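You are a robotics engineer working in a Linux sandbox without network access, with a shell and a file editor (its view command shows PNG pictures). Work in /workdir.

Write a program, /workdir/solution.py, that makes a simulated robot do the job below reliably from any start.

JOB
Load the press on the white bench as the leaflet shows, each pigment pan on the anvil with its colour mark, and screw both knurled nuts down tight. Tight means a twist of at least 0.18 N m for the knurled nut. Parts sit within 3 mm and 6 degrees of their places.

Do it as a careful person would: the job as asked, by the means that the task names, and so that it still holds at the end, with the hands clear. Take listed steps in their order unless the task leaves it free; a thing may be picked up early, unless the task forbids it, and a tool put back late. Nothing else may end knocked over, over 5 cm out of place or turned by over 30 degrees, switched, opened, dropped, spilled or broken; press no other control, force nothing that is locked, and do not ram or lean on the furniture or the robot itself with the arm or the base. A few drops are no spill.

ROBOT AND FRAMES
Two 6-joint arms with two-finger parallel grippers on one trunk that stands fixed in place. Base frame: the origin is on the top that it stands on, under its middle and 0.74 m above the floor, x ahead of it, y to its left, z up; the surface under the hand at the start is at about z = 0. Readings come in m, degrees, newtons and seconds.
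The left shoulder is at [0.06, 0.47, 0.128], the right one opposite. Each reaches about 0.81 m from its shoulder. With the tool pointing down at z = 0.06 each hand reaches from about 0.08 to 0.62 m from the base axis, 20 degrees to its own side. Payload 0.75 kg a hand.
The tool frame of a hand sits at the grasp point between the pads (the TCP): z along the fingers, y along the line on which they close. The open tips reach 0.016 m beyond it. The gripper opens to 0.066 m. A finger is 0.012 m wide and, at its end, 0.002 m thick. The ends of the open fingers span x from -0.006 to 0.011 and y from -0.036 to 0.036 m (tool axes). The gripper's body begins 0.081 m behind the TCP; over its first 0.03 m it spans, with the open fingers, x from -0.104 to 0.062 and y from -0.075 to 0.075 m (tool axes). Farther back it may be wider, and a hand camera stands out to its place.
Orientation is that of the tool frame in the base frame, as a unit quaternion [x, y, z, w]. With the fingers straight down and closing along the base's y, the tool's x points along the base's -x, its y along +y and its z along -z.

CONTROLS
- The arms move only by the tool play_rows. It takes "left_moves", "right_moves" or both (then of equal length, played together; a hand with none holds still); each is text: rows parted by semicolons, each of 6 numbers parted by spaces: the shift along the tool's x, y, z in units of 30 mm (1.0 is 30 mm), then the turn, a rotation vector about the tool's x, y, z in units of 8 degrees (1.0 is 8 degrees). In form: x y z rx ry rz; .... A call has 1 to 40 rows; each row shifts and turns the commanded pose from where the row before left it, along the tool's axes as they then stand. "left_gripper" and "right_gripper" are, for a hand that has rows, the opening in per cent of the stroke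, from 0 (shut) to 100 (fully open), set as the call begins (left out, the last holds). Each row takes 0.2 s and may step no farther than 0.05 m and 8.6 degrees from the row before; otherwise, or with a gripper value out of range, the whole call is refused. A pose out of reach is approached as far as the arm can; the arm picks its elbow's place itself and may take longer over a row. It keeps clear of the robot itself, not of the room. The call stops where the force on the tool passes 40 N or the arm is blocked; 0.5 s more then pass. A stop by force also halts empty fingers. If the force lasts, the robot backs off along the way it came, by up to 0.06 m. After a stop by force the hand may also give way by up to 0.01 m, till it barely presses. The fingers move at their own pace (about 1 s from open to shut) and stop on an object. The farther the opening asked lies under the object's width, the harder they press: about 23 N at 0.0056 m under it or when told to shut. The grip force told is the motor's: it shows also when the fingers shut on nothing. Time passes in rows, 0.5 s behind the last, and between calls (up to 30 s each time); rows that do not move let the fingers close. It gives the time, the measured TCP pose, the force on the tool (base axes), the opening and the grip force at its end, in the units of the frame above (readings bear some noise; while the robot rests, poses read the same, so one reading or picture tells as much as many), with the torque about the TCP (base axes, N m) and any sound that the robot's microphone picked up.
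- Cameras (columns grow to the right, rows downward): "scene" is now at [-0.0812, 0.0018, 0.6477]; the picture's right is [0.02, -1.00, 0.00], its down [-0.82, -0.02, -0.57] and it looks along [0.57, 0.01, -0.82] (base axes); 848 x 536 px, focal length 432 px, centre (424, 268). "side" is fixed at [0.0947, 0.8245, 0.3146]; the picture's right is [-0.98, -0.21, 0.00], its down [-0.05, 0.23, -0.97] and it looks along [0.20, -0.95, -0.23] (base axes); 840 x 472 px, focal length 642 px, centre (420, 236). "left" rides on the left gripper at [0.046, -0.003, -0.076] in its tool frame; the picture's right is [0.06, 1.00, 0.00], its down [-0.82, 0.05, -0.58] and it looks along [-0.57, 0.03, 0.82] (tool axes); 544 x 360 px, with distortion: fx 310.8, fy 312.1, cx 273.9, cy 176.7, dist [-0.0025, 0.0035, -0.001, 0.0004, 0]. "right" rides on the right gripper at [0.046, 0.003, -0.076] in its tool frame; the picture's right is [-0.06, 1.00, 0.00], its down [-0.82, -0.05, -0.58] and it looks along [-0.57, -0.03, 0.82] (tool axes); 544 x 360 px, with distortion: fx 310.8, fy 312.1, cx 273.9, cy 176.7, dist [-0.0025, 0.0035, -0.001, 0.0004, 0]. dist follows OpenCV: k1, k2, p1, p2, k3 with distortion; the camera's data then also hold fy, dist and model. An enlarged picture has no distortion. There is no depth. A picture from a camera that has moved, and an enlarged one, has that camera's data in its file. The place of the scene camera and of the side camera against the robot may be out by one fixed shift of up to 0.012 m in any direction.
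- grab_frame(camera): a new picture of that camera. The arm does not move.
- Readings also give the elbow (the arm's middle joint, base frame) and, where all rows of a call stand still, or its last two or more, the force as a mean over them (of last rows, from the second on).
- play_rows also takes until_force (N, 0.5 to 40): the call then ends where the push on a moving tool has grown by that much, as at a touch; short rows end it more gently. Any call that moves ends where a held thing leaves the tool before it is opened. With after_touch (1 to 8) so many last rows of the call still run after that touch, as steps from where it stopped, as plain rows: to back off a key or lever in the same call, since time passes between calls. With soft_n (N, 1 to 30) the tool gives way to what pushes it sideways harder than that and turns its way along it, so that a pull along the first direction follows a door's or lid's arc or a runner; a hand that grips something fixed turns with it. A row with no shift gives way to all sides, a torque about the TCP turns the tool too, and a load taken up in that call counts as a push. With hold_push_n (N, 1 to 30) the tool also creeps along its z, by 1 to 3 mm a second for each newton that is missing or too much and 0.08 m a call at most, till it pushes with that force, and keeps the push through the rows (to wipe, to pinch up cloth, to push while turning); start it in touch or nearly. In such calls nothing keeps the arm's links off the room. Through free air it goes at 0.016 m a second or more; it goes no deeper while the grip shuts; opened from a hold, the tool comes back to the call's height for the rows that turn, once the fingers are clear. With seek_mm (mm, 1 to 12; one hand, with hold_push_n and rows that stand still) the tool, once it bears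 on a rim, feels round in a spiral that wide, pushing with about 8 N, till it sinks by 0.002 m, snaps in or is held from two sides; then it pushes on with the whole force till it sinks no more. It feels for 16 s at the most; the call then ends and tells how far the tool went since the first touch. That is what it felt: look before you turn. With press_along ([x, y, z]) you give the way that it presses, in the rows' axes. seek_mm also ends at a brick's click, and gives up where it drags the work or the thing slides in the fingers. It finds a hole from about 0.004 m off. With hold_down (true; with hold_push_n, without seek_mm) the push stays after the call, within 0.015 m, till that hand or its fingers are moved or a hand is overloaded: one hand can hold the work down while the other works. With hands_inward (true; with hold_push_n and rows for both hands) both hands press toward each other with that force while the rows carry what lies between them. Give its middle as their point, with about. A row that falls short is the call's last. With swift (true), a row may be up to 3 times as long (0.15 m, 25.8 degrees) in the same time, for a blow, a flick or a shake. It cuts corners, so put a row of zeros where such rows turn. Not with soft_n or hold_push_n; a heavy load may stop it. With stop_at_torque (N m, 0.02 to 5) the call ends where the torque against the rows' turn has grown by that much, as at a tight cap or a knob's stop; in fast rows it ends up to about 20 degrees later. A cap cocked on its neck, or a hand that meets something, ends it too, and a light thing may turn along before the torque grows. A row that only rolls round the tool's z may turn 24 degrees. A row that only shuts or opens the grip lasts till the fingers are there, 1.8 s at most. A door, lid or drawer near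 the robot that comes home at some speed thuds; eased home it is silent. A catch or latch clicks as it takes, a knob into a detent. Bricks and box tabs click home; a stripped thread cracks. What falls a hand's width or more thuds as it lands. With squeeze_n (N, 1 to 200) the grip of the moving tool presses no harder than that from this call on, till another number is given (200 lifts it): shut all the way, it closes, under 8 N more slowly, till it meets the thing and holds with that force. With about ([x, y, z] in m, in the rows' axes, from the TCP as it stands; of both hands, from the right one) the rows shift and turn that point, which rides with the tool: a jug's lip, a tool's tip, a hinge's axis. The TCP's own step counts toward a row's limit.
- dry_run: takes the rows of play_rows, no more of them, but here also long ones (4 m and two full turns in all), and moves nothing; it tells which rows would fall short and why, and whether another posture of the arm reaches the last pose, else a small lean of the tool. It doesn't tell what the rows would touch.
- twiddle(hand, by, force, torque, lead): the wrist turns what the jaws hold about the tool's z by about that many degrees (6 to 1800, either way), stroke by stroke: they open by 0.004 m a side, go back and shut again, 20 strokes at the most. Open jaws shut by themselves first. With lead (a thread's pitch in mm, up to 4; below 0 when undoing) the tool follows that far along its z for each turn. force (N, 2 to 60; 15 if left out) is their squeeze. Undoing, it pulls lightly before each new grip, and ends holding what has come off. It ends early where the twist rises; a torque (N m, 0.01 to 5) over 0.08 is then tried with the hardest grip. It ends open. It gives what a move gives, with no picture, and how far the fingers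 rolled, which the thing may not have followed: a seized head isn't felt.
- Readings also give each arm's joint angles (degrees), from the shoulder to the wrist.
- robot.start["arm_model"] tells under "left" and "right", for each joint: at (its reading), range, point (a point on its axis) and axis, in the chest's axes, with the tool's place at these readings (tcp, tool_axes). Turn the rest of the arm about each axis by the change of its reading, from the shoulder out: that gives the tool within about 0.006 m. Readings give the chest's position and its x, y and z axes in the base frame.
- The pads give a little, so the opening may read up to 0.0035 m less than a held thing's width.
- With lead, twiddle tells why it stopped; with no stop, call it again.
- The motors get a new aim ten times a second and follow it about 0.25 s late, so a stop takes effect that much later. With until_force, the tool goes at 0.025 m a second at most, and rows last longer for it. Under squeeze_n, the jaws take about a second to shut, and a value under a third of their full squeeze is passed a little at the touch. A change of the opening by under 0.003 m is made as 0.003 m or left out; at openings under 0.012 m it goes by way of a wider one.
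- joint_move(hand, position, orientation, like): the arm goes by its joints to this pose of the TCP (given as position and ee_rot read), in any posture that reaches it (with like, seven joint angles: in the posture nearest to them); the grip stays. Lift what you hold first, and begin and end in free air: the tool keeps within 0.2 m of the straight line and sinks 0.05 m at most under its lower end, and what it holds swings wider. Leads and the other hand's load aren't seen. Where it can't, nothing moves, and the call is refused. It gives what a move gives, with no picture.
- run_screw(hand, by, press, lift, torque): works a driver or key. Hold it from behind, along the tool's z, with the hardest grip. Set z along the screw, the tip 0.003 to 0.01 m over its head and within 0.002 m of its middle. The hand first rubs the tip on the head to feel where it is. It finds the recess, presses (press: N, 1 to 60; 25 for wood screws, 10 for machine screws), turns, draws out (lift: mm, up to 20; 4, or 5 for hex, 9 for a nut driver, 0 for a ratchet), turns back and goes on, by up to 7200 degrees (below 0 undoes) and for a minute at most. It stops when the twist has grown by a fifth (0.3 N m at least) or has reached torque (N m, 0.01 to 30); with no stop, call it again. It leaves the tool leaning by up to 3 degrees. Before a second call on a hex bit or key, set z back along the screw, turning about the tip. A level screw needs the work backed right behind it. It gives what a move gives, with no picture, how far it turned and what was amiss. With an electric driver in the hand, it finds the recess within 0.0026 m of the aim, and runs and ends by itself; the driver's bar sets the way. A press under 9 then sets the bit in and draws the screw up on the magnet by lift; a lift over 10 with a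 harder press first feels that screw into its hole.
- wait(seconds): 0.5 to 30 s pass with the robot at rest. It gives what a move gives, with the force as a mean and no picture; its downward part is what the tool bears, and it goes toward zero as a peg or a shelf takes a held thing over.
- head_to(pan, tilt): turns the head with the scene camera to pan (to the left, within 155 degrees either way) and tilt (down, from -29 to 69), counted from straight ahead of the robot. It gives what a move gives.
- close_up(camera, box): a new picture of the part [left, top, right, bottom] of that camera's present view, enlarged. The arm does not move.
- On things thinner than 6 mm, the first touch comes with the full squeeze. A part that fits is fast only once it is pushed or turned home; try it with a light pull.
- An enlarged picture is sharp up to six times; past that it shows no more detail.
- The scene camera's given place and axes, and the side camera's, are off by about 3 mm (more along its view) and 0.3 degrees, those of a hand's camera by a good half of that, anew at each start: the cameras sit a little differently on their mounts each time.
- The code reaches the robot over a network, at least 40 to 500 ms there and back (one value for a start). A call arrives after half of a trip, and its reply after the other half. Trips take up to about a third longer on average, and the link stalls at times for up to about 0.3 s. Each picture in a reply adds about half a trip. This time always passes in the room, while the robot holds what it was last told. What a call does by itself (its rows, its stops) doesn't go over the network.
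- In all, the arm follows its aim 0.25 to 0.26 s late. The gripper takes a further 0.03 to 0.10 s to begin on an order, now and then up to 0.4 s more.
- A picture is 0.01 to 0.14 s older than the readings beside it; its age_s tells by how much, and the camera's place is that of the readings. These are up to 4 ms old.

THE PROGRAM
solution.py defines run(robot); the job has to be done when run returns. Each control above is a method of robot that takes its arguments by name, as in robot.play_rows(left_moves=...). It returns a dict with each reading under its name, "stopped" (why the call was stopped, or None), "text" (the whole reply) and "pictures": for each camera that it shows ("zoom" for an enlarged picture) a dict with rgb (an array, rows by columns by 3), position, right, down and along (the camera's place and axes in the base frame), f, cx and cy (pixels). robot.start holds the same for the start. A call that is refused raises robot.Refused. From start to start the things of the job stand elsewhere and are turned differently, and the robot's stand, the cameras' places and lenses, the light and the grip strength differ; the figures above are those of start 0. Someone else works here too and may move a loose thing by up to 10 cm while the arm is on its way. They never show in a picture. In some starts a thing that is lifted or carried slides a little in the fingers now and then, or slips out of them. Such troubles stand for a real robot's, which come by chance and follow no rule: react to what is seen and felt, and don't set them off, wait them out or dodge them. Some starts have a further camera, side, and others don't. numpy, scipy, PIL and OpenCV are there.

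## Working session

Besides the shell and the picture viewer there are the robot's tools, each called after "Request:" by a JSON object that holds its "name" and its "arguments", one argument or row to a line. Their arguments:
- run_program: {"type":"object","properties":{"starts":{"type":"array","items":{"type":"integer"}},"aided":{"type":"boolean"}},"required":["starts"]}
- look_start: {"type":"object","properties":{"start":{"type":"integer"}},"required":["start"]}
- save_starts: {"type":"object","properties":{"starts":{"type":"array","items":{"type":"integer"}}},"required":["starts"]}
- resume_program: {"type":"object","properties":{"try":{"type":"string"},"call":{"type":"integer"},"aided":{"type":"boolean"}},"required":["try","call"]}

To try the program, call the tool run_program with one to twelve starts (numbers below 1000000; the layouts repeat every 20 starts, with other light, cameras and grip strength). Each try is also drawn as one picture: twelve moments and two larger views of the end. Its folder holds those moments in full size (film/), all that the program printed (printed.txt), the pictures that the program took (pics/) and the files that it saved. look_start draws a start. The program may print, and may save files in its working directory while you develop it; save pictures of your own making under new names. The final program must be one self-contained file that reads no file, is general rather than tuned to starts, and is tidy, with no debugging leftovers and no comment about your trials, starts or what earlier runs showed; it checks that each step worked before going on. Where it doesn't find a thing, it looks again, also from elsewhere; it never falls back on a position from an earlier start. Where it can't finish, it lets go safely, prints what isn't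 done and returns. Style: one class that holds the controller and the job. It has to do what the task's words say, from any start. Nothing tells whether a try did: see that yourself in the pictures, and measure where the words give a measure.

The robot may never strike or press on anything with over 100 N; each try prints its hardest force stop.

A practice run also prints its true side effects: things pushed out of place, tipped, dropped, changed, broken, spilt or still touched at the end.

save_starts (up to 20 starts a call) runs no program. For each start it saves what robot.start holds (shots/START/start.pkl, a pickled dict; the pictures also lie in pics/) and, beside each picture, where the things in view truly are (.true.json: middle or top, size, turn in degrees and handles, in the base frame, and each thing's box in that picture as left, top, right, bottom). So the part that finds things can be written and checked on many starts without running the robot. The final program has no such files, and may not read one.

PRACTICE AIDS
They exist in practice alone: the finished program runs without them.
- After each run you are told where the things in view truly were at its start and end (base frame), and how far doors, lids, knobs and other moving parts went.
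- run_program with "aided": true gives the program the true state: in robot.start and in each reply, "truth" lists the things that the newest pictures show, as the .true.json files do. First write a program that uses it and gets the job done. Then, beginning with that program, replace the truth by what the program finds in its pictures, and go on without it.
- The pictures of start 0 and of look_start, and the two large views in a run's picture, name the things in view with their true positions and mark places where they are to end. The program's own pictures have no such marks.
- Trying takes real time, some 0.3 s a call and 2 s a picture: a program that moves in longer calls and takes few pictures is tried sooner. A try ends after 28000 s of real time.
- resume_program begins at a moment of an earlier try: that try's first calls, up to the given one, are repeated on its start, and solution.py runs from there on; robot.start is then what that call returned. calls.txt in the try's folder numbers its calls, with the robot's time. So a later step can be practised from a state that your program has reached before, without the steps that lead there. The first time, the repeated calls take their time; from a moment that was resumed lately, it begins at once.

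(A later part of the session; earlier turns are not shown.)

```bash
cd /workdir/dev; sed -n 520,900p p5_class.py
```

```text
    def viewpoints(self):
        """Sets of pictures of the bench: first from the head, then from the hands."""
        for arm in self.arms:
            self.park(arm)
        for pan, tilt in ((0, 58), (8, 63)):
            self.note(self.robot.head_to(pan=pan, tilt=tilt))
            wide = make_view(self.robot.grab_frame(camera="scene")["pictures"]["scene"])
            self.follow(self.head, wide.pose)
            self.bench = Record(view=wide, eye=self.head.pose, white=np.percentile(wide.rgb, 75, axis=(0, 1)))
            if pan == 0:
                self.untouched = self.untouched or wide
                self.suspects = changes(wide, self.untouched, 25)
            for patches in (PATCHES, NEAR_PATCHES) if self.lost else (PATCHES,):
                yield [(self.head, self.enlarged("scene", wide, self.head, list(product(*patch, [10]))))
                       for patch in patches]
        for place in list(self.lost.values()):
            arm = self.overlook(place)
            yield [(arm.camera, self.look_around(arm, self.hand_view(arm)))]
        for arm in [arm for arm in self.arms if not arm.held]:
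            side = np.sign(arm.links.shoulder[1])
            self.park_others(arm)
            for x, y in ((230, 330), (230, 150), (120, 230), (200, 20)):
                self.travel(arm, standing(x, y * side, 190, -0.3 * side) @ holding(0, -10), FULL_OPENING)
                yield [(arm.camera, self.look_around(arm, self.hand_view(arm)))]

    def is_over(self, thing, kind, pose):
        """Whether a part at this pose would be within the outline of a thing."""
        points = apply(pose, [(0, 0, 0)] if SHAPES[kind].round else [(x, 0, 0) for x in (-70, 0, 70)])
        local = apply(inv(self.where(thing)), points)
        local[:, 2] = thing.body.solids[0].low + 1
        return distance_to(local, thing.body.solids).max() < 3

    def is_doubled(self, kind, seen, camera):
        """Whether a part that is seen is in line with a known one of its kind; upturned, it may pass for any disc."""
        places = [self.where(thing) for thing in self.things
                  if thing is not seen and (thing.kind == kind or seen.upturned and thing.body.round)]
        if self.press:
            places += [self.slot_pose(slot, PARTS[kind].seat) for each, slot in STEPS
                       if each == kind and ((each, slot) not in self.steps or seen.upturned and kind == "pan")]
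        middle, eye = (0, 0, SHAPES[kind].height / 2), self.where(camera)[:3, 3]
        ray = apply(seen.pose, middle) - eye
        return any(norm(np.cross(apply(place, middle) - eye, ray)) < 13 * norm(ray) for place in places)

    def anvil_for(self, sighting):
        """The anvil whose mark has the colour that was sighted; an upturned pan is taken for the one wanted next."""
        if sighting.upturned:
            return self.steps[0][1]
        return next((x for x, hue in self.marks.items() if abs(wrapped(hue_of(sighting.colour) - hue)) < 0.65), None)

    def is_new(self, kind, sighting):
        """Whether what was sighted can be a part that is lacking."""
        if kind == "pan":
            anvil = self.anvil_for(sighting)
            if (kind, anvil) not in self.steps or any(belongs(thing, kind, anvil) for thing in self.things):
                return False
        covered = not sighting.fallen and any(self.is_over(thing, kind, sighting.pose) for thing in self.things)
        return self.lacking(kind) and not covered and not self.is_doubled(kind, sighting, sighting.camera)

    def survey(self):
        """Looks for the press and all parts that are not known; faint likenesses count only on later rounds."""
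        self.surveys, self.vain_surveys = self.surveys + 1, self.vain_surveys + 1
        for least in (0.6, 0.42, -np.inf) if self.lost else (0, 0):
            for pictures in self.viewpoints():
                for kind in filter(self.lacking, PARTS):
                    for each in self.sightings(pictures, kind):
                        if each.score > least and self.is_new(kind, each):
                            self.adopt(kind, each)
                if not any(self.lacking(kind) for kind in PARTS):
                    return
        if self.press is None:
            raise Setback("the press is not to be found")

    def lacking(self, kind):
        wanted = 1 if kind == "press" else sum(step[0] == kind for step in self.steps)
        return kind in PARTS and wanted > sum(thing.kind == kind for thing in self.things)

    def new_thing(self, kind, pose, parent, covariance):
        """A thing is grounded while it stands level off the press, and stray if it had to be found again."""
        return self.new_frame(pose, parent, covariance, kind=kind, body=self.shapes[kind], part=PARTS[kind],
                              origin=None, rest=None, grounded=False, stray=False, upturned=False)

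    def adopt(self, kind, sighting):
        self.lost.pop(kind, None)
        self.vain_surveys = 0
        covariance = spread(10, 10, 8, 3) if sighting.fallen else spread(10, 0.2, 0.1, 3)
        thing = self.new_thing(kind, sighting.pose, None, covariance)
        thing.sighted, thing.anvil, thing.upturned = sighting.pose, self.anvil_for(sighting), sighting.upturned
        thing.stray, thing.grounded = self.surveys > 1, self.surveys == 1
        self.things.append(thing)
        if kind == "press":
            self.adopt_press(thing, sighting)
            return
        if thing.upturned or tilt_of(thing.pose) > LYING:
            thing.body = (UPTURNED_SHAPES if thing.upturned else FALLEN_SHAPES)[kind]
        self.sees(sighting.camera, sighting.view, thing)
        self.loosen(thing, spread(0.5, 1.2, 0.4, 0))
        if thing.stray:
            ray = thing.pose[:3, 3] - self.where(sighting.camera)[:3, 3]
            ray = np.r_[ray / norm(ray), 0, 0, 0]
            if sighting.fallen and thing.body.round:
                low = self.heights(thing).min()
                beside, upon = (moved(thing.pose, ray * (z - low) / ray[2]) for z in (TRAY_FLOOR, max(low, BASE_TOP)))
                thing.pose = upon if self.is_over(self.press, kind, beside) else beside
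            self.loosen(thing, np.outer(ray, ray) * 9 ** 2 + spread(0, 0, 4, 0))

    def inspect(self, thing):
        """Finds out from close by how a part lies that has fallen or been moved; tells which hand has looked."""
        arm = self.overlook(thing.pose)
        self.look(arm, thing)
        self.loosen(thing, spread(2, 2, 2, 1))
        view = self.close_view(arm, thing)
        if thing.kind == "nut" and tilt_of(thing.pose) <= LYING:
            self.look_for_hub(arm, view, thing)
        if (not self.sees(arm.camera, view, thing) or self.heights(thing).min() < -10
                or self.is_doubled(thing.kind, thing, arm.camera)):
            raise Lost(thing)
        if tilt_of(thing.pose) > LYING:
            heading = np.arctan2(thing.pose[1, 2], thing.pose[0, 2])
            thing.pose = slanting(thing.pose[:3, 3], heading, np.radians(tilt_of(thing.pose)))
        unsure = 2.5 if not thing.body.round else 16 if thing.body.height < 10 else 8
        thing.grounded = (tilt_of(thing.pose) < unsure and thing.pose[2, 3] < 18
                          and not self.is_over(self.press, thing.kind, thing.pose))
        if thing.grounded and thing.body.round:
            self.attach(thing, None, standing(*thing.pose[:3, 3], yaw_of(thing.pose)), spread(3, 4, 0.3, 1))
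            self.look_closely(arm, thing)
        self.mark_snags(arm, thing)
        return arm

    def look_for_hub(self, arm, view, nut):
        """A nut has much the same outline either way up; it is upturned if its hub shows."""
        eye = self.where(arm.camera)
        guess = inv(eye) @ standing(*nut.pose[:2, 3], max(nut.pose[2, 3], 0))
        upright, upturned = (fit(view, body, guess, spread(4, 6, 2, 1)) for body in (nut.body, UPTURNED_SHAPES["nut"]))
        if upturned.score > max(upright.score, 0.55):
            nut.body, nut.upturned = UPTURNED_SHAPES["nut"], True
            self.attach(nut, None, eye @ upturned.pose, spread(2, 3, 2, 1))

    def heights(self, thing):
        return apply(self.where(thing), thing.body.edges[:, :3])[:, 2]

    def mark_snags(self, arm, thing):
        """Notes the edges that show around a thing, such as a tray's rim, for the finger ends to keep off."""
        steps, eye, back = np.arange(-39, 40, 1.5), self.where(arm.camera), inv(thing.pose)
        points = np.array(list(product(steps, steps, [0]))) + (*thing.pose[:2, 3], self.heights(thing).min())
        own = hidden(apply(back, points), apply(back, eye[:3, 3]), thing.body.solids, 2.5)
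        marked = points[ridges(arm.wide, apply(inv(eye), points)) & ~own]
        self.snags = np.vstack([self.snags, marked + (0, 0, RIM_HEIGHT)])

    def level_out(self, arm, thing):
        """A round stray that stands upright must be on the bench, in a tray, or on one of its stands."""
        around = ring(0, 0, thing.part.width / 2 + 12, 12)[:, :3]
        bare = self.bareness(apply(thing.pose, around)) > 0.6
        level = 0.0 if bare else min((0.0, TRAY_FLOOR, thing.part.foot), key=lambda z: abs(z - thing.pose[2, 3]))
        if abs(level - thing.pose[2, 3]) < (8 if bare else 4):
            self.attach(thing, None, standing(*thing.pose[:2, 3], level, yaw_of(thing.pose)), spread(2, 0.6, 0.3, 1))
            self.look_closely(arm, thing)

    def adopt_press(self, press, sighting):
        """Reads the colour marks at first sight; later the press is known not to have turned round."""
        self.press, view = press, sighting.view
        if self.heading is not None and abs(wrapped(yaw_of(press.pose) - self.heading)) > np.pi / 2:
            press.pose = press.pose @ standing(yaw=np.pi)
        self.sees(sighting.camera, view, press)
        if self.heading is None:
            pose = inv(self.where(sighting.camera)) @ press.pose
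            for x in ANVILS:
                patches = [disc(BASE_TOP, (1, 2.5)) + (x + along, MARK_Y, 0) for along in (-9, 0, 9)]
                self.marks[x] = hue_of(max((colour_at(view, pose, patch)[0] for patch in patches), key=np.ptp))

    def forget(self, thing):
        self.things = [other for other in self.things if other is not thing]
        if thing is self.press:
            self.press, self.heading = None, yaw_of(thing.pose)

    # ------------------------------------------------------------ planning

    def clearance(self, tool, opening, ignored):
        """The least distance between the hand and anything but the ignored thing."""
        points = apply(tool, hand_points(round(opening)))
        lowest, best = points[:, 2].min(), 40.0
        if points[hand_points(round(opening))[:, 2] < -20, 2].min() < 12:
            return 0.0
        for body, pose in [(t.body, self.where(t)) for t in self.things if t is not ignored] + [(TRUNK, np.eye(4))]:
            solids = [s for s in body.solids if s.high + pose[2, 3] > lowest + 0.5]
            if solids and norm(pose[:2, 3] - tool[:2, 3]) < body.radius + 260:
                near = points[points[:, 2] < pose[2, 3] + body.height + best]
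                best = distance_to(apply(inv(pose), near), solids).min(initial=best)
        return best

    def awkwardness(self, arm, tool, thing, opening=None):
        """What speaks against holding or touching a thing with the tool there."""
        read = self.as_read(arm, tool)
        bend, pitch, roll = posture(arm.links, read)
        high = within_reach(arm.links, raised(read, 150 - read[2, 3]), EASY_BEND)
        _, high_pitch, high_roll = posture(arm.links, high)
        if (bend < LEAST_BEND + 3 or bend > 155 or pitch < 20 or max(pitch, high_pitch) > MOST_PITCH
                or max(abs(roll), abs(high_roll), abs(np.degrees(swivel(arm.links, tool)))) > 163):
            return np.inf
        opening = opening or thing.part.width + SPARE_OPENING
        gap = min(self.clearance(self.comfortable(arm, raised(tool, h)) if h else tool, opening, thing)
                  for h in ((0, 35, 70) if bend < 50 else (0,)))
        if gap <= 1.5:
            return np.inf
        strain = (max(0, 56 - bend) / 14) ** 2 + (roll / 220) ** 2 + 20 * tool[2, 1] ** 2
        return strain + (8 / gap) ** 2 + 0.2 * at_finger_ends(self.snags, tool, opening)

    def stance(self, arm, thing, place, grip):
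        """The best of the poses in which the thing can be held at a place, as its cost and the thing's pose."""
        turns = range(0, 360, 15) if tilt_of(place) <= LYING else (-15, 0, 15, 165, 180, 195)
        poses = [place @ standing(yaw=np.radians(turn)) for turn in (turns if thing.body.round else (0, 180))]
        return min(((self.awkwardness(arm, pose @ grip, thing), pose) for pose in poses), key=lambda item: item[0])

    def carry_plan(self, thing, source, target):
        """The best way for one hand to take a thing from one place to another."""
        best = Record(cost=np.inf)
        height, lying = thing.part.grip + (thing.kind == "pan" and thing.parent is not None), tilt_of(source) > LYING
        for lean, arm in product(STEEP_LEANS if lying else LEANS, self.arms):
            cost, grip = (lean / 14) ** 2 + 0.2 * (lean < 0), holding(height, lean)
            if lying:
                cost, grip = (abs(lean) + 30 - tilt_of(source)) ** 2 / 200, holding_aslant(thing.body, lean)
            if cost < best.cost:
                cost += self.stance(arm, thing, target, tipped(grip) @ grip)[0]
            if cost < best.cost:
                more, pose = self.stance(arm, thing, source, grip)
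                if cost + more < best.cost:
                    best = Record(cost=cost + more, arm=arm, grip=grip, turn=yaw_of(inv(source) @ pose))
        return best

    def bareness(self, points):
        """The share of these points at which the bench's own top shows."""
        view = self.bench.view
        rgb = lookup(view.rgb, project(view, apply(inv(self.bench.eye), points))[None])[0] / self.bench.white
        return np.mean((rgb.min(1) > 0.4) & (rgb.max(1) < 1.22 * rgb.min(1)))

    def elbowroom(self, thing, place):
        """Gaps from the room that a thing and the fingers need at a place to the other things, and its bareness."""
        half = (thing.body.radius + 12, thing.part.width / 2 + 20)
        points = apply(place, list(product(np.linspace(-half[0], half[0], 15), np.linspace(-half[1], half[1], 5), [0])))
        gaps = [distance_to(apply(inv(self.where(other)), points + (0, 0, 12)), other.body.solids)
                for other in self.things if other is not thing]
        return np.min(gaps + [norm(points, axis=1) - 65], axis=0), self.bareness(points)

    def resting_places(self, thing):
        """Free places on the bench where one hand can leave a thing for the other, the roomiest first."""
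        yaws, found = (0,) if thing.body.round else np.radians((0, 45, 90, 135)), []
        for x, y, yaw in product(range(130, 300, 20), range(-100, 101, 25), yaws):
            place = standing(x, y, 0, yaw)
            gaps, bareness = self.elbowroom(thing, place)
            if gaps.min() > 10 and bareness == 1:
                found.append((min(gaps.min(), 50) - 0.15 * (x + abs(y)), place))
        return [place for _, place in sorted(found, key=lambda item: -item[0])[:4]]

    def shifting_plan(self, thing, places):
        """How to carry a lying part, as it lies, to where there is room to set it upright."""
        best, source = Record(cost=np.inf), self.where(thing)
        for place, yaw in product(places[:2], np.radians(range(0, 360, 30))):
            laid = slanting(place[:3, 3] + (0, 0, thing.body.radius), yaw, np.radians(tilt_of(source)))
            laid = laid @ standing(z=-thing.body.height / 3)
            later = self.carry_plan(thing, laid, place).cost
            for arm, lean in product(self.arms, (90, -90, 108, -108, 124, -124)) if later < best.cost else ():
                grip = holding_aslant(thing.body, lean)
                (first, pose), (second, rest) = (self.stance(arm, thing, each, grip) for each in (source, laid))
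                if first + second + later < best.cost:
                    best = Record(cost=first + second + later, arm=arm, grip=grip, turn=yaw_of(inv(source) @ pose),
                                  rest=rest)
        return best

    def tipping_stance(self, arm, thing):
        """The best of the poses in which a hand lies almost level over a free place, with its cost."""
        tools = [standing(*place[:2, 3], 66, yaw) @ holding(0, 80)
                 for place in self.resting_places(thing) for yaw in np.radians(range(0, 360, 15))]
        costs = [(self.awkwardness(arm, tool, thing), tool) for tool in tools]
        return min(costs, key=lambda item: item[0], default=(np.inf, None))

    def tipping_plan(self, thing, source):
        """The best way for one hand to take an upturned part aslant and turn it over."""
        best, grip = Record(cost=np.inf), holding(2.5, -34)
        for arm in self.arms:
            cost, pose = self.stance(arm, thing, source, grip)
            if cost < best.cost:
                cost += self.tipping_stance(arm, thing)[0]
            if cost < best.cost:
                best = Record(cost=cost, arm=arm, grip=grip, turn=yaw_of(inv(source) @ pose))
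        return best

    def plan(self, thing, slot):
        """The next carry of a thing: its last one, or one to the bench, where it is taken anew."""
        def last(start):
            return self.tipping_plan(thing, start) if thing.upturned else self.carry_plan(thing, start, target)

        source, target = self.where(thing), self.slot_pose(slot, thing.part.release)
        lying = tilt_of(source) > LYING
        best = Record(cost=np.inf) if lying or thing.upturned and thing.stray else last(source)
        best.rest, lowest = None, np.inf if self.shaken else best.cost - 3.5
        for place in self.resting_places(thing) if lowest > 0.8 else ():
            first = self.carry_plan(thing, source, place)
            if first.cost < lowest:
                second = last(place)
                if first.cost + second.cost < lowest:
                    best, best.rest, lowest = first, place, first.cost + second.cost - 0.3
        if lying and best.cost > 12:
            best = min(best, self.shifting_plan(thing, self.resting_places(thing)), key=lambda each: each.cost)
        return best

    def slot_pose(self, slot, height):
        return self.press.pose @ standing(slot, 0, height)

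    # ------------------------------------------------------------ handling

    def pick(self, arm, thing, grip, turn):
        """Closes in on a thing with two looks, grips it and lifts it."""
        thing.pose = thing.pose @ standing(yaw=turn)
        opening = thing.part.width + SPARE_OPENING
        above = self.heights(thing).max() - apply(self.where(thing) @ grip, (TIP_MIDDLE, 0, TIP_Z))[2] + 7
        self.travel(arm, self.where(thing) @ grip @ standing(z=-43 - above), opening)
        self.loosen(thing, spread(2, 0.3, 0.1, 1))
        self.look(arm, thing)
        self.settle(arm, raised(self.where(thing) @ grip, 12 if thing.kind == "plunger" else above), 1.5, 2.0)
        self.look_closely(arm, thing)
        if thing.stray and thing.grounded and thing.body.round:
            self.level_out(arm, thing)
        if thing.grounded:
            thing.origin = standing(*thing.pose[:3, 3], yaw_of(thing.pose))
        self.settle(arm, self.where(thing) @ grip, 1.1, 0.6 if thing.kind in ("pan", "tile") else 1.1)
        self.set_grip(arm, 0)
        if not thing.part.width - 4.5 < arm.opening < thing.part.width + 2.5:
            self.set_grip(arm, max(opening, arm.opening + 6))
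            raise Lost(thing)
        pose = inv(arm.pose) @ self.where(thing)
        pose[1, 3] = 0
        self.attach(thing, arm, pose, spread(0.6, 0.6, 1.0, 1.5))
        arm.held, thing.tries, thing.grounded, thing.stray = thing, 0, False, False
        self.rise(arm, 35)
        self.check_hold(arm)

    def let_go(self, arm):
        thing, arm.held = arm.held, None
        self.attach(thing, None, self.where(thing), spread(1.5, 1.5, 2, 2))
        self.set_grip(arm, thing.part.width + SPARE_OPENING)

    def hold_at(self, arm, place):
        """The tool's pose that puts the held thing at a place."""
        return place @ inv(arm.held.pose)

    def put_down(self, arm, place):
        """Lowers the held thing till it bears on its place, and looks at it after letting go."""
        thing, grip, level, lying = arm.held, inv(arm.held.pose), place[2, 3], tilt_of(place) > LYING
        if not lying:
            place = self.stance(arm, thing, place, tipped(grip) @ grip)[1] @ tipped(grip)
            place = raised(place, thing.body.radius * sin(np.radians(tilt_of(place))))
        self.travel(arm, raised(self.hold_at(arm, place), 45))
        self.measure_held(arm)
        self.look_around(arm, self.hand_view(arm), thing)
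        self.settle(arm, raised(self.hold_at(arm, place), 12), 2, 2)
        self.lower(arm, raised(self.hold_at(arm, place), -10), 2.5)
        self.play(arm, [raised(arm.command, 4.5)] * 2)
        self.let_go(arm)
        if lying:
            self.loosen(thing, spread(3, 1, 3, 3))
        else:
            self.attach(thing, None, standing(*thing.pose[:2, 3], level, yaw_of(thing.pose)), spread(3, 0.4, 0.2, 2))
            thing.body = (UPTURNED_SHAPES if thing.upturned else SHAPES)[thing.kind]
        thing.grounded, thing.stray = not lying, lying
        self.rise(arm, 45)
        self.look(arm, thing)

    def put_back(self, arm):
        """Sets the held part down where it was meant to rest, where it was taken, or else where there is room."""
        thing = arm.held
        places = [place for place in (thing.rest, thing.origin) if place is not None] or self.resting_places(thing)
        if not places:
            raise Setback(f"there is no room for the {thing.part.name}")
        self.put_down(arm, places[0])

    def draw_clear(self, thing):
        """Bears on the top of a part that leaves no room for the fingers, and draws it to where there is more."""
        def openness(shift):
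            gaps, bareness = self.elbowroom(thing, standing(*(place[:2, 3] + shift[:2]), 0, yaw_of(place)))
            return 3 * np.mean(np.clip(gaps, -2, 4)) / 6 + bareness - 0.003 * norm(shift)

        place, opening = self.where(thing), 3 if thing.body.round else 47
```

```bash
cd /workdir/dev; sed -n 900,1291p p5_class.py; cat p9_run.py
```

```text
        place, opening = self.where(thing), 3 if thing.body.round else 47
        turns, top = range(0, 360, 30) if thing.body.round else (90, 270), thing.part.face[0, 2]
        touches = [standing(yaw=np.radians(turn)) @ holding(top, lean) for turn in turns for lean in LEANS]
        cost, arm, touch = min(((self.awkwardness(arm, place @ touch, thing, opening) + touch[2, 0] ** 2, arm, touch)
                                for arm in self.arms for touch in touches), key=lambda item: item[0])
        if cost == np.inf or not thing.stray or tilt_of(place) > LYING:
            raise Lost(thing, "lies where no hand can take it to its place")
        shift = max((point[:3] for far in (20, 30, 40) for point in ring(0, 0, far, 16)), key=openness)
        self.park_others(arm)
        self.travel(arm, raised(place @ touch, 50), FULL_OPENING)
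        self.look(arm, thing)
        self.set_grip(arm, opening)
        self.settle(arm, raised(self.where(thing) @ touch, 10), 2, 2)
        self.lower(arm, raised(self.where(thing) @ touch, -10), 2.5)
        self.play(arm, straight(arm.command, shifted(arm.command, shift), 4))
        raise Lost(thing, "had to be drawn clear")

    def topple(self, thing):
        """Sweeps the shut fingers across the top of a disc that stands on its edge, away from what it leans on."""
        def cost(arm, tools, way):
            return sum(self.awkwardness(arm, tool, thing, 3) + 3 * tool[2, 0] ** 2 for tool in tools) + 4 * (way != best)

        facing = thing.pose[:3, 2] * (1, 1, 0) / norm(thing.pose[:2, 2])
        top = np.r_[apply(thing.pose, (0, 0, thing.body.height / 2))[:2], self.heights(thing).max() - 6.5]
        best = -1 if tilt_of(thing.pose) > 80 and not thing.upturned else 1
        sweeps = [(arm, [standing(*(top + way * far * facing), turn) @ holding(0, lean) for far in (-20, 22)], way)
                  for arm, way, turn, lean in product(self.arms, (1, -1), np.radians(range(0, 360, 30)), LEANS)]
        arm, (start, end), way = min(sweeps, key=lambda sweep: cost(*sweep))
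        if cost(arm, (start, end), way) == np.inf:
            raise Lost(thing, "stands on its edge where no hand can get at it")
        self.park_others(arm)
        self.travel(arm, raised(start, 50), FULL_OPENING)
        self.look_around(arm, self.hand_view(arm))
        self.set_grip(arm, 3)
        self.settle(arm, start, 2, 1.5)
        self.play(arm, straight(arm.command, shifted(arm.command, (end - start)[:3, 3]), 4))
        raise Lost(thing, "had to be toppled")

    def turn_over(self, arm):
        """Tips the held part past its edge low over the bench, and lets it fall over."""
        thing = arm.held
        cost, tool = self.tipping_stance(arm, thing)
        if cost == np.inf:
            self.put_back(arm)
            return
        self.travel(arm, raised(tool, 90))
        self.move(arm, straight(arm.pose, tool, 12))
        self.let_go(arm)
        self.move(arm, straight(arm.pose, raised(tool, 90), 15))
        raise Lost(thing, "had to be turned over")

    def sight(self, arm, place):
        """Measures the press on the way to a slot, from where the held thing leaves it in view."""
        thing = arm.held
        if not thing.body.round:
            near = np.sign(apply(inv(self.press.pose @ place), arm.links.shoulder)[1])
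            aside = near * (thing.part.width / 2 + 14)
            far = self.hold_at(arm, self.press.pose @ place @ standing(0, -aside, POST_TOP + 7))
            other = -aside if norm(self.comfortable(arm, far) - far) < 6 else 1.4 * aside
            stops = [(0, 55 * near, POST_TOP + 24), (0, other, POST_TOP + 7), (0, aside, POST_TOP + 7)]
        elif thing.kind == "nut":
            stops = [(*inv(place)[:2, 3], POST_TOP + 30), (17, 0, POST_TOP + 10)]
        else:
            stops = [(0, 0, POST_TOP + 26), (0, 0, thing.part.entry + 32)]
        for stop in stops:
            goal = self.hold_at(arm, self.press.pose @ place @ standing(*stop))
            if stop is stops[0]:
                self.travel(arm, vantage(goal))
                self.measure_held(arm)
            else:
                self.settle(arm, self.comfortable(arm, goal), 3, 2.5)
            self.look(arm, self.press)
        if thing.kind == "nut":
            post = apply(self.press.pose @ place, corners(22, 60, POST_TOP))
            self.sees(arm.camera, self.hand_view(arm, post), self.press)

    def insert(self, arm, place):
        """Lowers the held thing into its slot; each new try aims a little differently."""
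        thing = arm.held
        along, across = OFFSETS[self.insertions % len(OFFSETS)]
        self.insertions, thing.tries = self.insertions + 1, thing.tries + 1
        place = place @ standing(along, across, 0, 0 if thing.body.round else -0.009 * across)

        def goal(height):
            return self.hold_at(arm, self.press.pose @ raised(place, height))

        entry, yaw = thing.part.entry, 2.0 if thing.body.round else 0.25
        self.settle(arm, goal(entry + 4), 1.0, 1.2, 2 * yaw)
        if not self.measure_held(arm):
            raise Setback(f"the {thing.part.name} cannot be made out in the fingers")
        if thing.body.round:
            self.look(arm, self.press)
        self.settle(arm, goal(entry + 2.5), thing.part.slack, 1.2, yaw)
        if not thing.body.round:
            before, left = thing.pose, self.lower(arm, goal(entry - 4.5), 2.5)
            if left > 2.5 or not self.measure_held(arm) or tilt_of(inv(before) @ thing.pose) > 1.5:
                raise Setback(f"the {thing.part.name} has not found both posts")
            self.slide_down(arm, place)
        elif self.lower(arm, goal(thing.part.release), 2.5) > 3.2:
            raise Setback(f"the {thing.part.name} does not go down")

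    def slide_down(self, arm, place):
        """Takes a long part down the posts; if it rests on the threads' ends or a plunger, it is lifted and shifted."""
        seat, bias, height = arm.held.part.seat, arm.bias, None
        free = max(seat, THREAD_END - 11)
        for shift in SHIFTS:
            foot = self.hold_at(arm, self.press.pose @ place @ standing(*shift))
            if height is not None:
                arm.bias = bias
                self.move(arm, [raised(foot, height + (9 if height > THREAD_END - 2.5 else 2))] * 2)
            height = free + self.lower(arm, raised(foot, free), 3, 9)
            if height < free + 2.2:
                self.lower(arm, raised(foot, seat), 3.5, 12, 0)
                return
        raise Setback(f"the {arm.held.part.name} does not go down")

    def is_seated(self, arm, thing, slot):
        """Looks at a part that has left the fingers over its slot."""
        seat = standing(slot, 0, thing.part.seat, yaw_of(inv(self.press.pose) @ self.where(thing)))
        self.loosen(self.press, spread(0.5, 0.01, 0.01, 0.3))
        for shift, tilt in ((1.5, 3), (4, 6)):
            self.attach(thing, self.press, seat, spread(shift, shift, tilt, 1))
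            self.rise(arm, 25)
            self.look(arm, self.press)
            view = self.close_view(arm, thing)
            seen = self.observe(arm.camera, view, thing, SEATED_SHAPES[thing.kind], self.covers(arm.camera, thing))
            if seen and self.is_itself(arm, view, thing):
                offset = thing.pose[:3, 3] - seat[:3, 3]
                if thing.body.round:
                    down = abs(offset[2]) < 4.5 and tilt_of(thing.pose) < (12 if thing.kind == "tile" else 5)
                else:
                    down = offset[2] + POSTS[1] * abs(thing.pose[2, 0]) < (2.6 if thing.kind == "bar" else 7)
                return down and norm(offset[:2]) < thing.part.leeway
        raise Lost(thing)

    def is_itself(self, arm, view, thing):
        """Anvil, pan, tile and plunger have the same outline, but every other one of them is coloured."""
        coloured = is_coloured(view, self.relation(arm.camera, thing)[0], thing.part.face)
        return coloured == {"pan": True, "tile": False, "plunger": True}.get(thing.kind, coloured)

    def absorb(self, thing, slot):
        """A seated part counts as a piece of the press from now on, and its step as done."""
        self.forget(thing)
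        self.steps.remove((thing.kind, slot))
        if thing.kind == "nut":
            self.nut_heights[slot] = thing.part.seat
        self.reshape()

    def reshape(self):
        """Builds the shape of the press with those seated parts that show and stay where they are."""
        body = SHAPES["press"]
        for kind, slot in STEPS:
            if (kind, slot) not in self.steps and kind not in ("tile", "nut", "tighten"):
                body = joined(body, SHAPES[kind], slot, PARTS[kind].seat)
        self.shapes["press"] = self.press.body = body

    def bare_pans(self):
        return [slot for slot in ANVILS if ("pan", slot) not in self.steps and ("collar", slot) in self.steps]

    def reopen_pans(self):
        """What has fallen may have struck the pans that no collar holds yet, so they count as strays again."""
        for slot in reversed(self.bare_pans()):
            pan = self.new_thing("pan", self.slot_pose(slot, PARTS["pan"].seat), None, spread(3, 2, 3, 1))
            pan.sighted, pan.anvil, pan.stray = pan.pose, slot, True
            self.things.append(pan)
            self.steps.insert(0, ("pan", slot))
        self.shaken = False
        self.reshape()

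    # ------------------------------------------------------------ screwing

    def stroke_plan(self, nut):
        """The hand, its grip and the headings for a stroke on a nut that is long and comfortable."""
        best, centre = Record(cost=np.inf), self.where(nut)[:3, 3]
        for lean, half, arm in product((0, 8, 16, 24), (140, 110, 80, 60, 45, 30), self.arms):
            yaws = bearing(arm.links, centre) + np.radians(np.linspace(half, -half, int(half / 3.6) + 2))
            cost, grip = (lean / 12) ** 2 + 130 / half, holding(5.5, lean)
            if cost < best.cost:
                cost += max(self.awkwardness(arm, standing(*centre, yaw) @ grip, nut)
                            for yaw in np.linspace(yaws[0], yaws[-1], 7))
            if cost < best.cost:
                best = Record(cost=cost, arm=arm, grip=grip, yaws=yaws)
        if best.cost == np.inf:
            raise Setback("no hand can turn the nut")
        return best

    def on_nut(self, nut, plan, yaw):
        return standing(*self.where(nut)[:2, 3], self.press.pose[2, 3] + NUT_SEAT, yaw) @ plan.grip

    def sweep(self, arm, poses, **options):
        """Takes the hand through poses, leading each joint on its own way; tells whether it got through."""
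        aims = [self.aim(arm, pose) for pose in poses]
        ways = np.clip(np.diff([joint_angles(arm.links, aim) for aim in aims], axis=0) / 0.12 - (0, 1, 0, 0), -1, 1)
        commands = [led(arm.links, aim, way) for aim, way in zip(aims, np.vstack([ways[0], ways]))]
        return self.play(arm, commands + commands[-1:], **options)

    def stroke(self, nut, plan, drag, firm):
        """Turns the nut once, freely or in small firm steps, and swings back; tells whether the nut resisted."""
        arm, first, span = plan.arm, plan.yaws[0], plan.yaws[0] - plan.yaws[-1]
        opening, room = nut.part.width + SPARE_OPENING, 2 * np.pi * (self.nut_heights[nut.slot] - NUT_FREE) / PITCH
        yaws = first - np.radians(np.arange(0, 61, 3)) if firm else plan.yaws[plan.yaws > first - room]
        poses = [shifted(self.on_nut(nut, plan, yaw), (0, 0, -1.5) - drag * (first - yaw) / span) for yaw in yaws]
        self.settle(arm, self.on_nut(nut, plan, first), 1.3, 1.5, tries=5)
        self.set_grip(arm, 0)
        if abs(arm.opening - nut.part.width) > 5:
            self.set_grip(arm, opening)
            raise Setback("the fingers miss the nut")
        if firm:
            for step in zip(poses, poses[1:]):
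                if not self.sweep(arm, step) or arm.twist > TIGHT:
                    break
            resisted = arm.twist > TIGHT
        else:
            resisted = not self.sweep(arm, poses, stop_at_torque=0.2) or arm.twist > 0.2
        went = swivel(arm.links, poses[0]) - swivel(arm.links, arm.pose)
        self.nut_heights[nut.slot] -= PITCH * went / (2 * np.pi)
        way_back = [self.on_nut(nut, plan, yaw) for yaw in np.linspace(first - went, first, int(abs(went) / 0.125) + 2)]
        self.move(arm, [arm.pose] * 4 + [raised(pose, 10) for pose in [arm.pose] + way_back], opening)
        return resisted

    def find_nut(self, arm, nut):
        """Measures the nut, with which the hand may have drawn the press a little aside."""
        nut.pose[2, 3] = self.nut_height(nut.slot)
        view = self.close_view(arm, nut)
        for shift in (1.2, 4):
            self.loosen(self.press, spread(shift, 0.02, 0.01, 0.5 * shift))
            if self.sees(arm.camera, view, nut):
                return self.where(nut)[:3, 3]
        raise Lost(self.press)

    def nut_height(self, slot):
        return max(NUT_SEAT, self.nut_heights[slot])

    def tighten(self, slot):
        """Screws a nut down till it resists a firm stroke; tells whether it is then seen on the bar."""
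        nut = self.new_thing("nut", standing(slot, 0, self.nut_height(slot)), self.press, spread(0.3, 0.7, 0.5, 1))
        nut.slot = slot
        plan = self.stroke_plan(nut)
        arm, drag, resisted = plan.arm, np.zeros(3), False
        self.park_others(arm)
        self.travel(arm, vantage(raised(self.on_nut(nut, plan, plan.yaws.mean()), 45)), nut.part.width + SPARE_OPENING)
        self.look(arm, self.press)
        self.travel(arm, raised(self.on_nut(nut, plan, plan.yaws[0]), 10))
        home = place = self.find_nut(arm, nut)
        for _ in range(int(20 * np.pi / np.ptp(plan.yaws)) + 8):
            firm = resisted or self.nut_heights[slot] < NUT_FREE + 0.1
            resisted = self.stroke(nut, plan, drag, firm)
            before, place = place, self.find_nut(arm, nut)
            if firm and resisted:
                return self.is_down(arm, nut)
            if not resisted:
                drag = np.clip(drag + 0.6 * (place - before) + 0.15 * (place - home), -6, 6) * (1, 1, 0)
        raise Setback("the nut turns without getting tight")

    def is_down(self, arm, nut):
        """Whether a nut that resists has reached the bar, by the count of its turns and by its look."""
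        counted = self.nut_heights[nut.slot] < NUT_FREE + 0.3
        self.travel(arm, vantage(raised(arm.pose, 30)))
        self.look(arm, self.press)
        self.loosen(nut, spread(0.1, 3, 0.1, 1))
        if not self.sees(arm.camera, self.close_view(arm, nut), nut):
            return counted
        down = nut.pose[2, 3] < NUT_SEAT + (5.5 if counted else 2.5)
        if down:
            self.nut_heights[nut.slot] = NUT_SEAT
        return down

    # ------------------------------------------------------------ the leaflet

    def choose(self, kind, slot):
        """The part for a slot: the pan whose colour goes with its mark, or else the nearest one."""
        loose = [thing for thing in self.things if belongs(thing, kind, slot)]
        if not loose:
            raise Setback(f"a {PARTS[kind].name} is not to be found")
        return min(loose, key=lambda thing: norm(self.where(thing)[:2, 3] - self.press.pose[:2, 3]))

    def place(self, arm, slot):
        """Brings the held part to its slot and checks its seat."""
        thing = arm.held
        cost, pose = self.stance(arm, thing, self.slot_pose(slot, thing.part.release + 1.5), inv(thing.pose))
        if cost == np.inf or thing.tries >= 4:
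            self.put_back(arm)
            return
        place = standing(slot, 0, 0, yaw_of(inv(self.press.pose) @ pose))
        try:
            self.sight(arm, place)
            self.insert(arm, place)
            self.let_go(arm)
        except Lost as loss:
            if loss.thing is not thing or norm((inv(self.press.pose) @ thing.pose)[:2, 3] - (slot, 0)) > 10:
                raise
        if self.is_seated(arm, thing, slot):
            self.absorb(thing, slot)

    def has_landed(self, arm, thing):
        """Whether a stray has fallen right into a seat that is meant for it."""
        for kind, slot in self.steps:
            offset = self.where(thing)[:3, 3] - self.slot_pose(slot, thing.part.seat)[:3, 3]
            if belongs(thing, kind, slot) and norm(offset * (1, 1, 0.5)) < 6 and tilt_of(thing.pose) < 20:
                thing.stray = False
                if self.is_seated(arm, thing, slot):
                    self.absorb(thing, slot)
                    return True
        return False

    def advance(self, kind, slot):
        """Takes a part to its place, or as far as one hand can."""
        if self.lacking("press") or self.lacking(kind):
            self.survey()
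        if kind == "tighten":
            if self.tighten(slot):
                self.steps.pop(0)
            return
        arm = next((arm for arm in self.arms if arm.held), None)
        if arm is None:
            thing = self.choose(kind, slot)
            if thing.stray and self.has_landed(self.inspect(thing), thing):
                return
            if is_disc(thing.body) and tilt_of(self.where(thing)) > LYING:
                self.topple(thing)
            if self.shaken and not self.is_over(self.press, kind, self.where(thing)):
                self.reopen_pans()
                return
            plan = self.plan(thing, slot)
            if plan.cost == np.inf:
                self.draw_clear(thing)
            arm = plan.arm
            self.park_others(arm)
            thing.rest = plan.rest
            self.pick(arm, thing, plan.grip, plan.turn)
        if arm.held.rest is not None:
            self.put_back(arm)
        elif arm.held.upturned:
            self.turn_over(arm)
        else:
            self.place(arm, slot)

    def retreat(self, setback):
        """Lifts the hands clear, and allows for what they may have shifted."""
        for arm in self.arms:
            if not arm.parked:
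                self.rise(arm, 30)
        if isinstance(setback, Lost):
            thing = setback.thing
            self.forget(thing)
            if thing.kind != "press":
                self.lost[thing.kind] = self.where(thing)
                if thing.stray:
                    self.refuted.append(thing.sighted)
        elif self.press:
            self.loosen(self.press, spread(2, 0.02, 0.02, 1))

    def install(self, kind, slot):
        """Works on the next step of the leaflet until a step is seen to be done or an earlier one is open again."""
        self.insertions, self.snags = 0, np.zeros((0, 3))
        left, reason = len(self.steps), "it did not come right"
        while len(self.steps) == left:
            self.attempts[kind, slot] += 1
            if self.attempts[kind, slot] > 20 or self.vain_surveys >= 3:
                raise Setback(reason)
            try:
                self.advance(kind, slot)
            except (Setback, self.robot.Refused) as setback:
                reason = str(setback)
                self.retreat(setback)

    def prepare(self):
        for arm in self.arms:
            self.park(arm)
            self.find_fingers(arm)

    def withdraw(self):
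        """Puts back what is still held and takes the hands away."""
        for arm in self.arms:
            for _ in range(3):
                try:
                    if arm.held:
                        self.put_back(arm)
                    self.park(arm)
                except (Setback, self.robot.Refused) as setback:
                    self.retreat(setback)

    def work(self):
        try:
            self.prepare()
            while self.steps:
                self.install(*self.steps[0])
            print("The press is loaded and both nuts are tight.")
        except (Setback, self.robot.Refused) as setback:
            left = [PARTS[kind].name if kind in PARTS else "tightening" for kind, _ in self.steps]
            print(f"Not finished ({setback}). Still to do:", ", ".join(left))
        self.withdraw()


def run(robot):
    PressLoader(robot).work()
```

```bash
cd /workdir/dev; cat debug.py | head -80; ls ../runs | tail -30; awk 'length>120 {print FILENAME": "FNR": "length}' p[0-9]_*.py
```

```text
import time, pickle, traceback, os
np.set_printoptions(precision=1, suppress=True, linewidth=200)
OBS = []
LOG = open('log.txt', 'w')
def dg(s): return np.r_[s[:3], np.degrees(s[3:])]
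class Counting:
    def __init__(s, r): s.r = r; s.n = 0; s.t = 0; s.start = r.start; s.Refused = r.Refused
    def __getattr__(s, k):
        def f(**a):
            s.n += 1; x = getattr(s.r, k)(**a); s.t = x.get('time_s', s.t); s.last = x
            extra = [q for q in x if not any(w in q for w in ('_position', '_ee_rot', '_force', '_torque', '_grip_width', '_joint', '_elbow', 'chest', 'head pan', 'joints allow', 'time_s', 'text', 'pictures', 'stopped', 'taken', 'truth', 'mean force', 'times; it has', 'stops so far'))]
            if x.get('stopped') and 'torque grew' not in x['stopped'] or extra: L('!!', k, x.get('stopped'), {q: x[q] for q in extra})
            return x
        return f
def L(*a): print('%d/%.0f' % (R.n, R.t), *a, file=LOG, flush=True)
_fit = fit
def fit(*a):
    global LASTFIT
    LASTFIT = _fit(*a); return LASTFIT
class Debug(PressLoader):
    pic = None
    def flush(s):
        if s.pic is not None: cv2.imwrite('o%04d.jpg' % s.pic[0], s.pic[2][..., ::-1]); s.pic = None
    def observe(s, camera, view, frame, body, covers=(), demands=EXPECTED):
        guess, _, cov = s.relation(camera, frame)
        ok = super().observe(camera, view, frame, body, covers, demands); f = LASTFIT
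        name = lambda b: next((k for k in SHAPES if SHAPES[k] is b or SEATED_SHAPES[k] is b), 'press' if b.solids else 'fingers')
        arm = camera.parent
        OBS.append(dict(n=R.n, loaded=len(STEPS) - len(s.steps), arm=arm and arm.name, reading=arm and arm.reading, world=s.where(frame), kind=name(body), guess=guess, cov=cov, covers=[(name(b), p) for b, p in covers], tool=inv(camera.pose) if arm else None, opening=arm and arm.opening, pose=f.pose, score=f.score, ok=ok, held=bool(arm) and arm.held is frame))
        if s.pic is None or s.pic[1] is not view:
            s.flush(); im = np.clip((view.rgb / 255) ** 0.75 * 255, 0, 255).astype(np.uint8); s.pic = (R.n, view, cv2.resize(im, None, fx=1.5, fy=1.5, interpolation=cv2.INTER_CUBIC))
        for u in (traced(view, body, f.pose, covers).pixels + .5) * 1.5 - .5:
            cv2.circle(s.pic[2], (int(u[0] * 16), int(u[1] * 16)), 13, (0, 255, 255) if ok else (255, 0, 0), -1, cv2.LINE_AA, 4)
        if f.seen >= 10: L('   see', getattr(frame, 'kind', 'fingers'), 'ok' if ok else 'NO', '%.2f/%d/%.0f%s' % (f.score, f.seen, f.surprise, 'z' if view.focal[0] > 450 else ''), dg(step_of(inv(guess) @ f.pose)), 'sd', dg(np.sqrt(np.diag(cov))))
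        return ok
    def move(s, arm, poses, opening=None, **o):
        r = super().move(arm, poses, opening, **o)
        L('      mv', len(poses), 'z%.1f' % poses[-1][2, 3], 'miss', dg(s.miss(arm, poses[-1])), 'bias', dg(arm.bias), 'F', np.array(R.last[arm.name + '_force']), 'w%.1f' % arm.opening, 'post', posture(arm.links, arm.reading).round())
        return r
    def play(s, arm, commands, *a, **k):
        r = super().play(arm, commands, *a, **k)
        if len(commands) <= 3: L('      pl', arm.pose[:3, 3], 'F', np.array(R.last[arm.name + '_force']), 'w%.1f' % arm.opening)
        return r
    def approach(s, arm, goal, *a):
        super().approach(arm, goal, *a)
        L('      ap', 'z%.1f' % goal[2, 3], 'miss', dg(s.miss(arm, goal)), 'bias', dg(arm.bias), 'F', np.array(R.last[arm.name + '_force']), 'w%.1f' % arm.opening, 'post', posture(arm.links, arm.reading).round())
    def look(s, arm, thing):
        L('  look', thing.kind)
        super().look(arm, thing); L('  err', dg(twist_between(arm.reading, arm.pose)))
    def measure_held(s, arm):
        r = super().measure_held(arm); L('  held' if r else 'NOTE held unseen', dg(step_of(arm.held.pose @ holding(arm.held.part.grip, 0)))); return r
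    def plan(s, thing, slot):
        t = time.time(); p = super().plan(thing, slot)
        if p.cost == np.inf: L('NOTE no plan'); return p
        L('PLAN', thing.kind, slot, p.arm.name, 'cost %.1f' % p.cost, 'lean %.0f' % np.degrees(np.arctan2(p.grip[0, 2], -p.grip[2, 2])), 'rest', None if p.rest is None else p.rest[:2, 3], '%.1fs' % (time.time() - t)); return p
    def stroke_plan(s, nut):
        p = super().stroke_plan(nut); L('PLAN strokes', p.arm.name, 'cost %.1f' % p.cost, 'lean %.0f' % np.degrees(np.arcsin(p.grip[0, 2])), 'turn %.0f' % np.degrees(p.yaws[0] - p.yaws[-1])); return p
    def sweep(s, arm, poses, *a, **k):
        ok = super().sweep(arm, poses, *a, **k); r = R.last; s.peak = arm.twist
        L('  sweep', dg(s.miss(arm, poses[-1])), 'F', np.array(r[arm.name + '_force']), 'T %.2f' % arm.twist, 'w%.1f' % arm.opening, ok); return ok
    def stroke(s, nut, plan, drag, firm):
        p = s.where(nut)[:3, 3]; r = super().stroke(nut, plan, drag, firm); L('  stroke from', p, 'drag', drag[:2], 'z %.1f' % s.nut_heights[nut.slot], firm, r); return r
    def is_down(s, arm, nut):
        z = s.nut_heights[nut.slot]; r = super().is_down(arm, nut); L('SEATED down', r, nut.pose[:3, 3], 'counted %.1f' % z, 'T %.2f' % s.peak); return r
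    def inspect(s, thing):
        r = super().inspect(thing); L('NOTE lies', thing.kind, thing.pose[:3, 3].round(), 'tilt %.0f' % tilt_of(thing.pose), 'on press', (inv(s.press.pose) @ thing.pose)[:2, 3].round(), thing.grounded, 'UPTURNED' * thing.upturned); return r
    def adopt(s, kind, x):
        if s.surveys > 1: L('NOTE adopt', kind, '%.2f' % x.score, 'fallen' * x.fallen)
        super().adopt(kind, x)
    def retreat(s, setback):
        L('SETBACK', setback); super().retreat(setback)
    def reopen_pans(s):
        L('NOTE reopen', s.bare_pans()); super().reopen_pans()
    def prepare(s):
        if 'RESUME' not in globals(): super().prepare()
    def is_seated(s, arm, thing, slot):
        r = super().is_seated(arm, thing, slot); L('SEATED', thing.kind, r, thing.pose[:3, 3] - (slot, 0, thing.part.seat), 'tilt %.1f' % tilt_of(thing.pose)); return r
    def survey(s):
062_start91
063_start20
063_start21
063_start22
063_start23
063_start24
063_start25
063_start26
063_start27
064_start21
065_start26
066_start22
067_start20
068_start27
069_start100
069_start101
069_start102
069_start103
069_start92
069_start93
069_start94
069_start95
069_start96
069_start97
069_start98
069_start99
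070_start101
071_start24
072_start101
073_start24
p5_class.py: 920: 121
```

```bash
cd /workdir/runs; sed -n 80,120p ../dev/debug.py | cut -c1-220; for d in 05* 06* 07*; do f=$d/log.txt; [ -f $f ] || f=$(find $d -name log.txt | head -1); [ -n "$f" ] && [ -f "$f" ] || continue; awk -v d=$d '/SURVEY|survey/ {n++; if(n>m)m=n} /NOTE lies|SEATED/ {n=0} END {if (m>1) print d, m}' $f; done
```

```text
    def survey(s):
        L('SURVEY'); old = list(s.things)
        try: super().survey()
        finally: L('found' if not old else 'NOTE found', [(t.kind, s.where(t)[:3, 3].round().astype(int).tolist(), round(tilt_of(t.pose))) for t in s.things if not any(t is o for o in old)])
    def install(s, kind, slot):
        s.flush(); L('STEP', kind, slot)
        if s.bench: s.save()
        return super().install(kind, slot)
    def save(s):
            keep = [a.wide for a in s.arms], s.bench.view, s.untouched
            def slim(v): return Record(**{**v.__dict__, 'rgb': v.rgb.astype(np.uint8), 'channels': None, 'gain': None})
            for a in s.arms: a.wide = slim(a.wide)
            s.bench.view = slim(s.bench.view); s.untouched = slim(s.untouched)
            pickle.dump({k: v for k, v in s.__dict__.items() if k not in ('robot', 'pic')}, open('state%04d.pkl' % R.n, 'wb'))
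            for a, w in zip(s.arms, keep[0]): a.wide = w
            s.bench.view, s.untouched = keep[1:]
def wrap(name):
    def f(s, *a, **k):
        L(' ' + name, *[x for x in a if isinstance(x, (int, float, str))])
        r = getattr(PressLoader, name)(s, *a, **k)
        if isinstance(r, (int, float)): L(' ' + name, '-> %.1f' % r)
        return r
    setattr(Debug, name, f)
for _n in WRAP if 'WRAP' in globals() else 'pick put_down sight insert slide_down settle lower tighten travel set_grip'.split(): wrap(_n)
def run(robot):
    global R
    R = Counting(robot); d = Debug.__new__(Debug) if 'RESUME' in globals() else Debug(R); d.robot = R
    try:
        if 'RESUME' in globals():
            d.__dict__.update(pickle.load(open(RESUME, 'rb'))); d.bench.view.rgb = d.bench.view.rgb.astype(np.float32)
            d.bench.white = np.percentile(d.bench.view.rgb, 75, axis=(0, 1))
            if 'HOOK' in globals(): HOOK(d)
            d.shapes['press'] = SHAPES['press']
            for k, x in STEPS[:len(STEPS) - len(d.steps)]:
                if k not in ('tile', 'nut', 'tighten'): d.shapes['press'] = joined(d.shapes['press'], SHAPES[k], x, PARTS[k].seat)
            for k in SHAPES:
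                if k != 'press': d.shapes[k] = SHAPES[k]
            for t in d.things: t.body, t.part = d.shapes[t.kind], PARTS[t.kind]
            d.nut_heights = {x: z for x, z in d.nut_heights.items() if ('nut', x) not in d.steps}
            d.__dict__.setdefault('snags', np.zeros((0, 3))); d.__dict__.setdefault('lost', {}); d.__dict__.setdefault('refuted', []); d.__dict__.setdefault('suspects', [])
            d.attempts, d.vain_surveys = Counter(), 0; d.__dict__.setdefault('shaken', False)
058_start63 4
061_start70 2
061_start72 2
063_start20 17
063_start21 2
063_start22 16
063_start23 2
063_start24 12
063_start25 2
063_start26 2
063_start27 6
072_start101 2
073_start24 17
```

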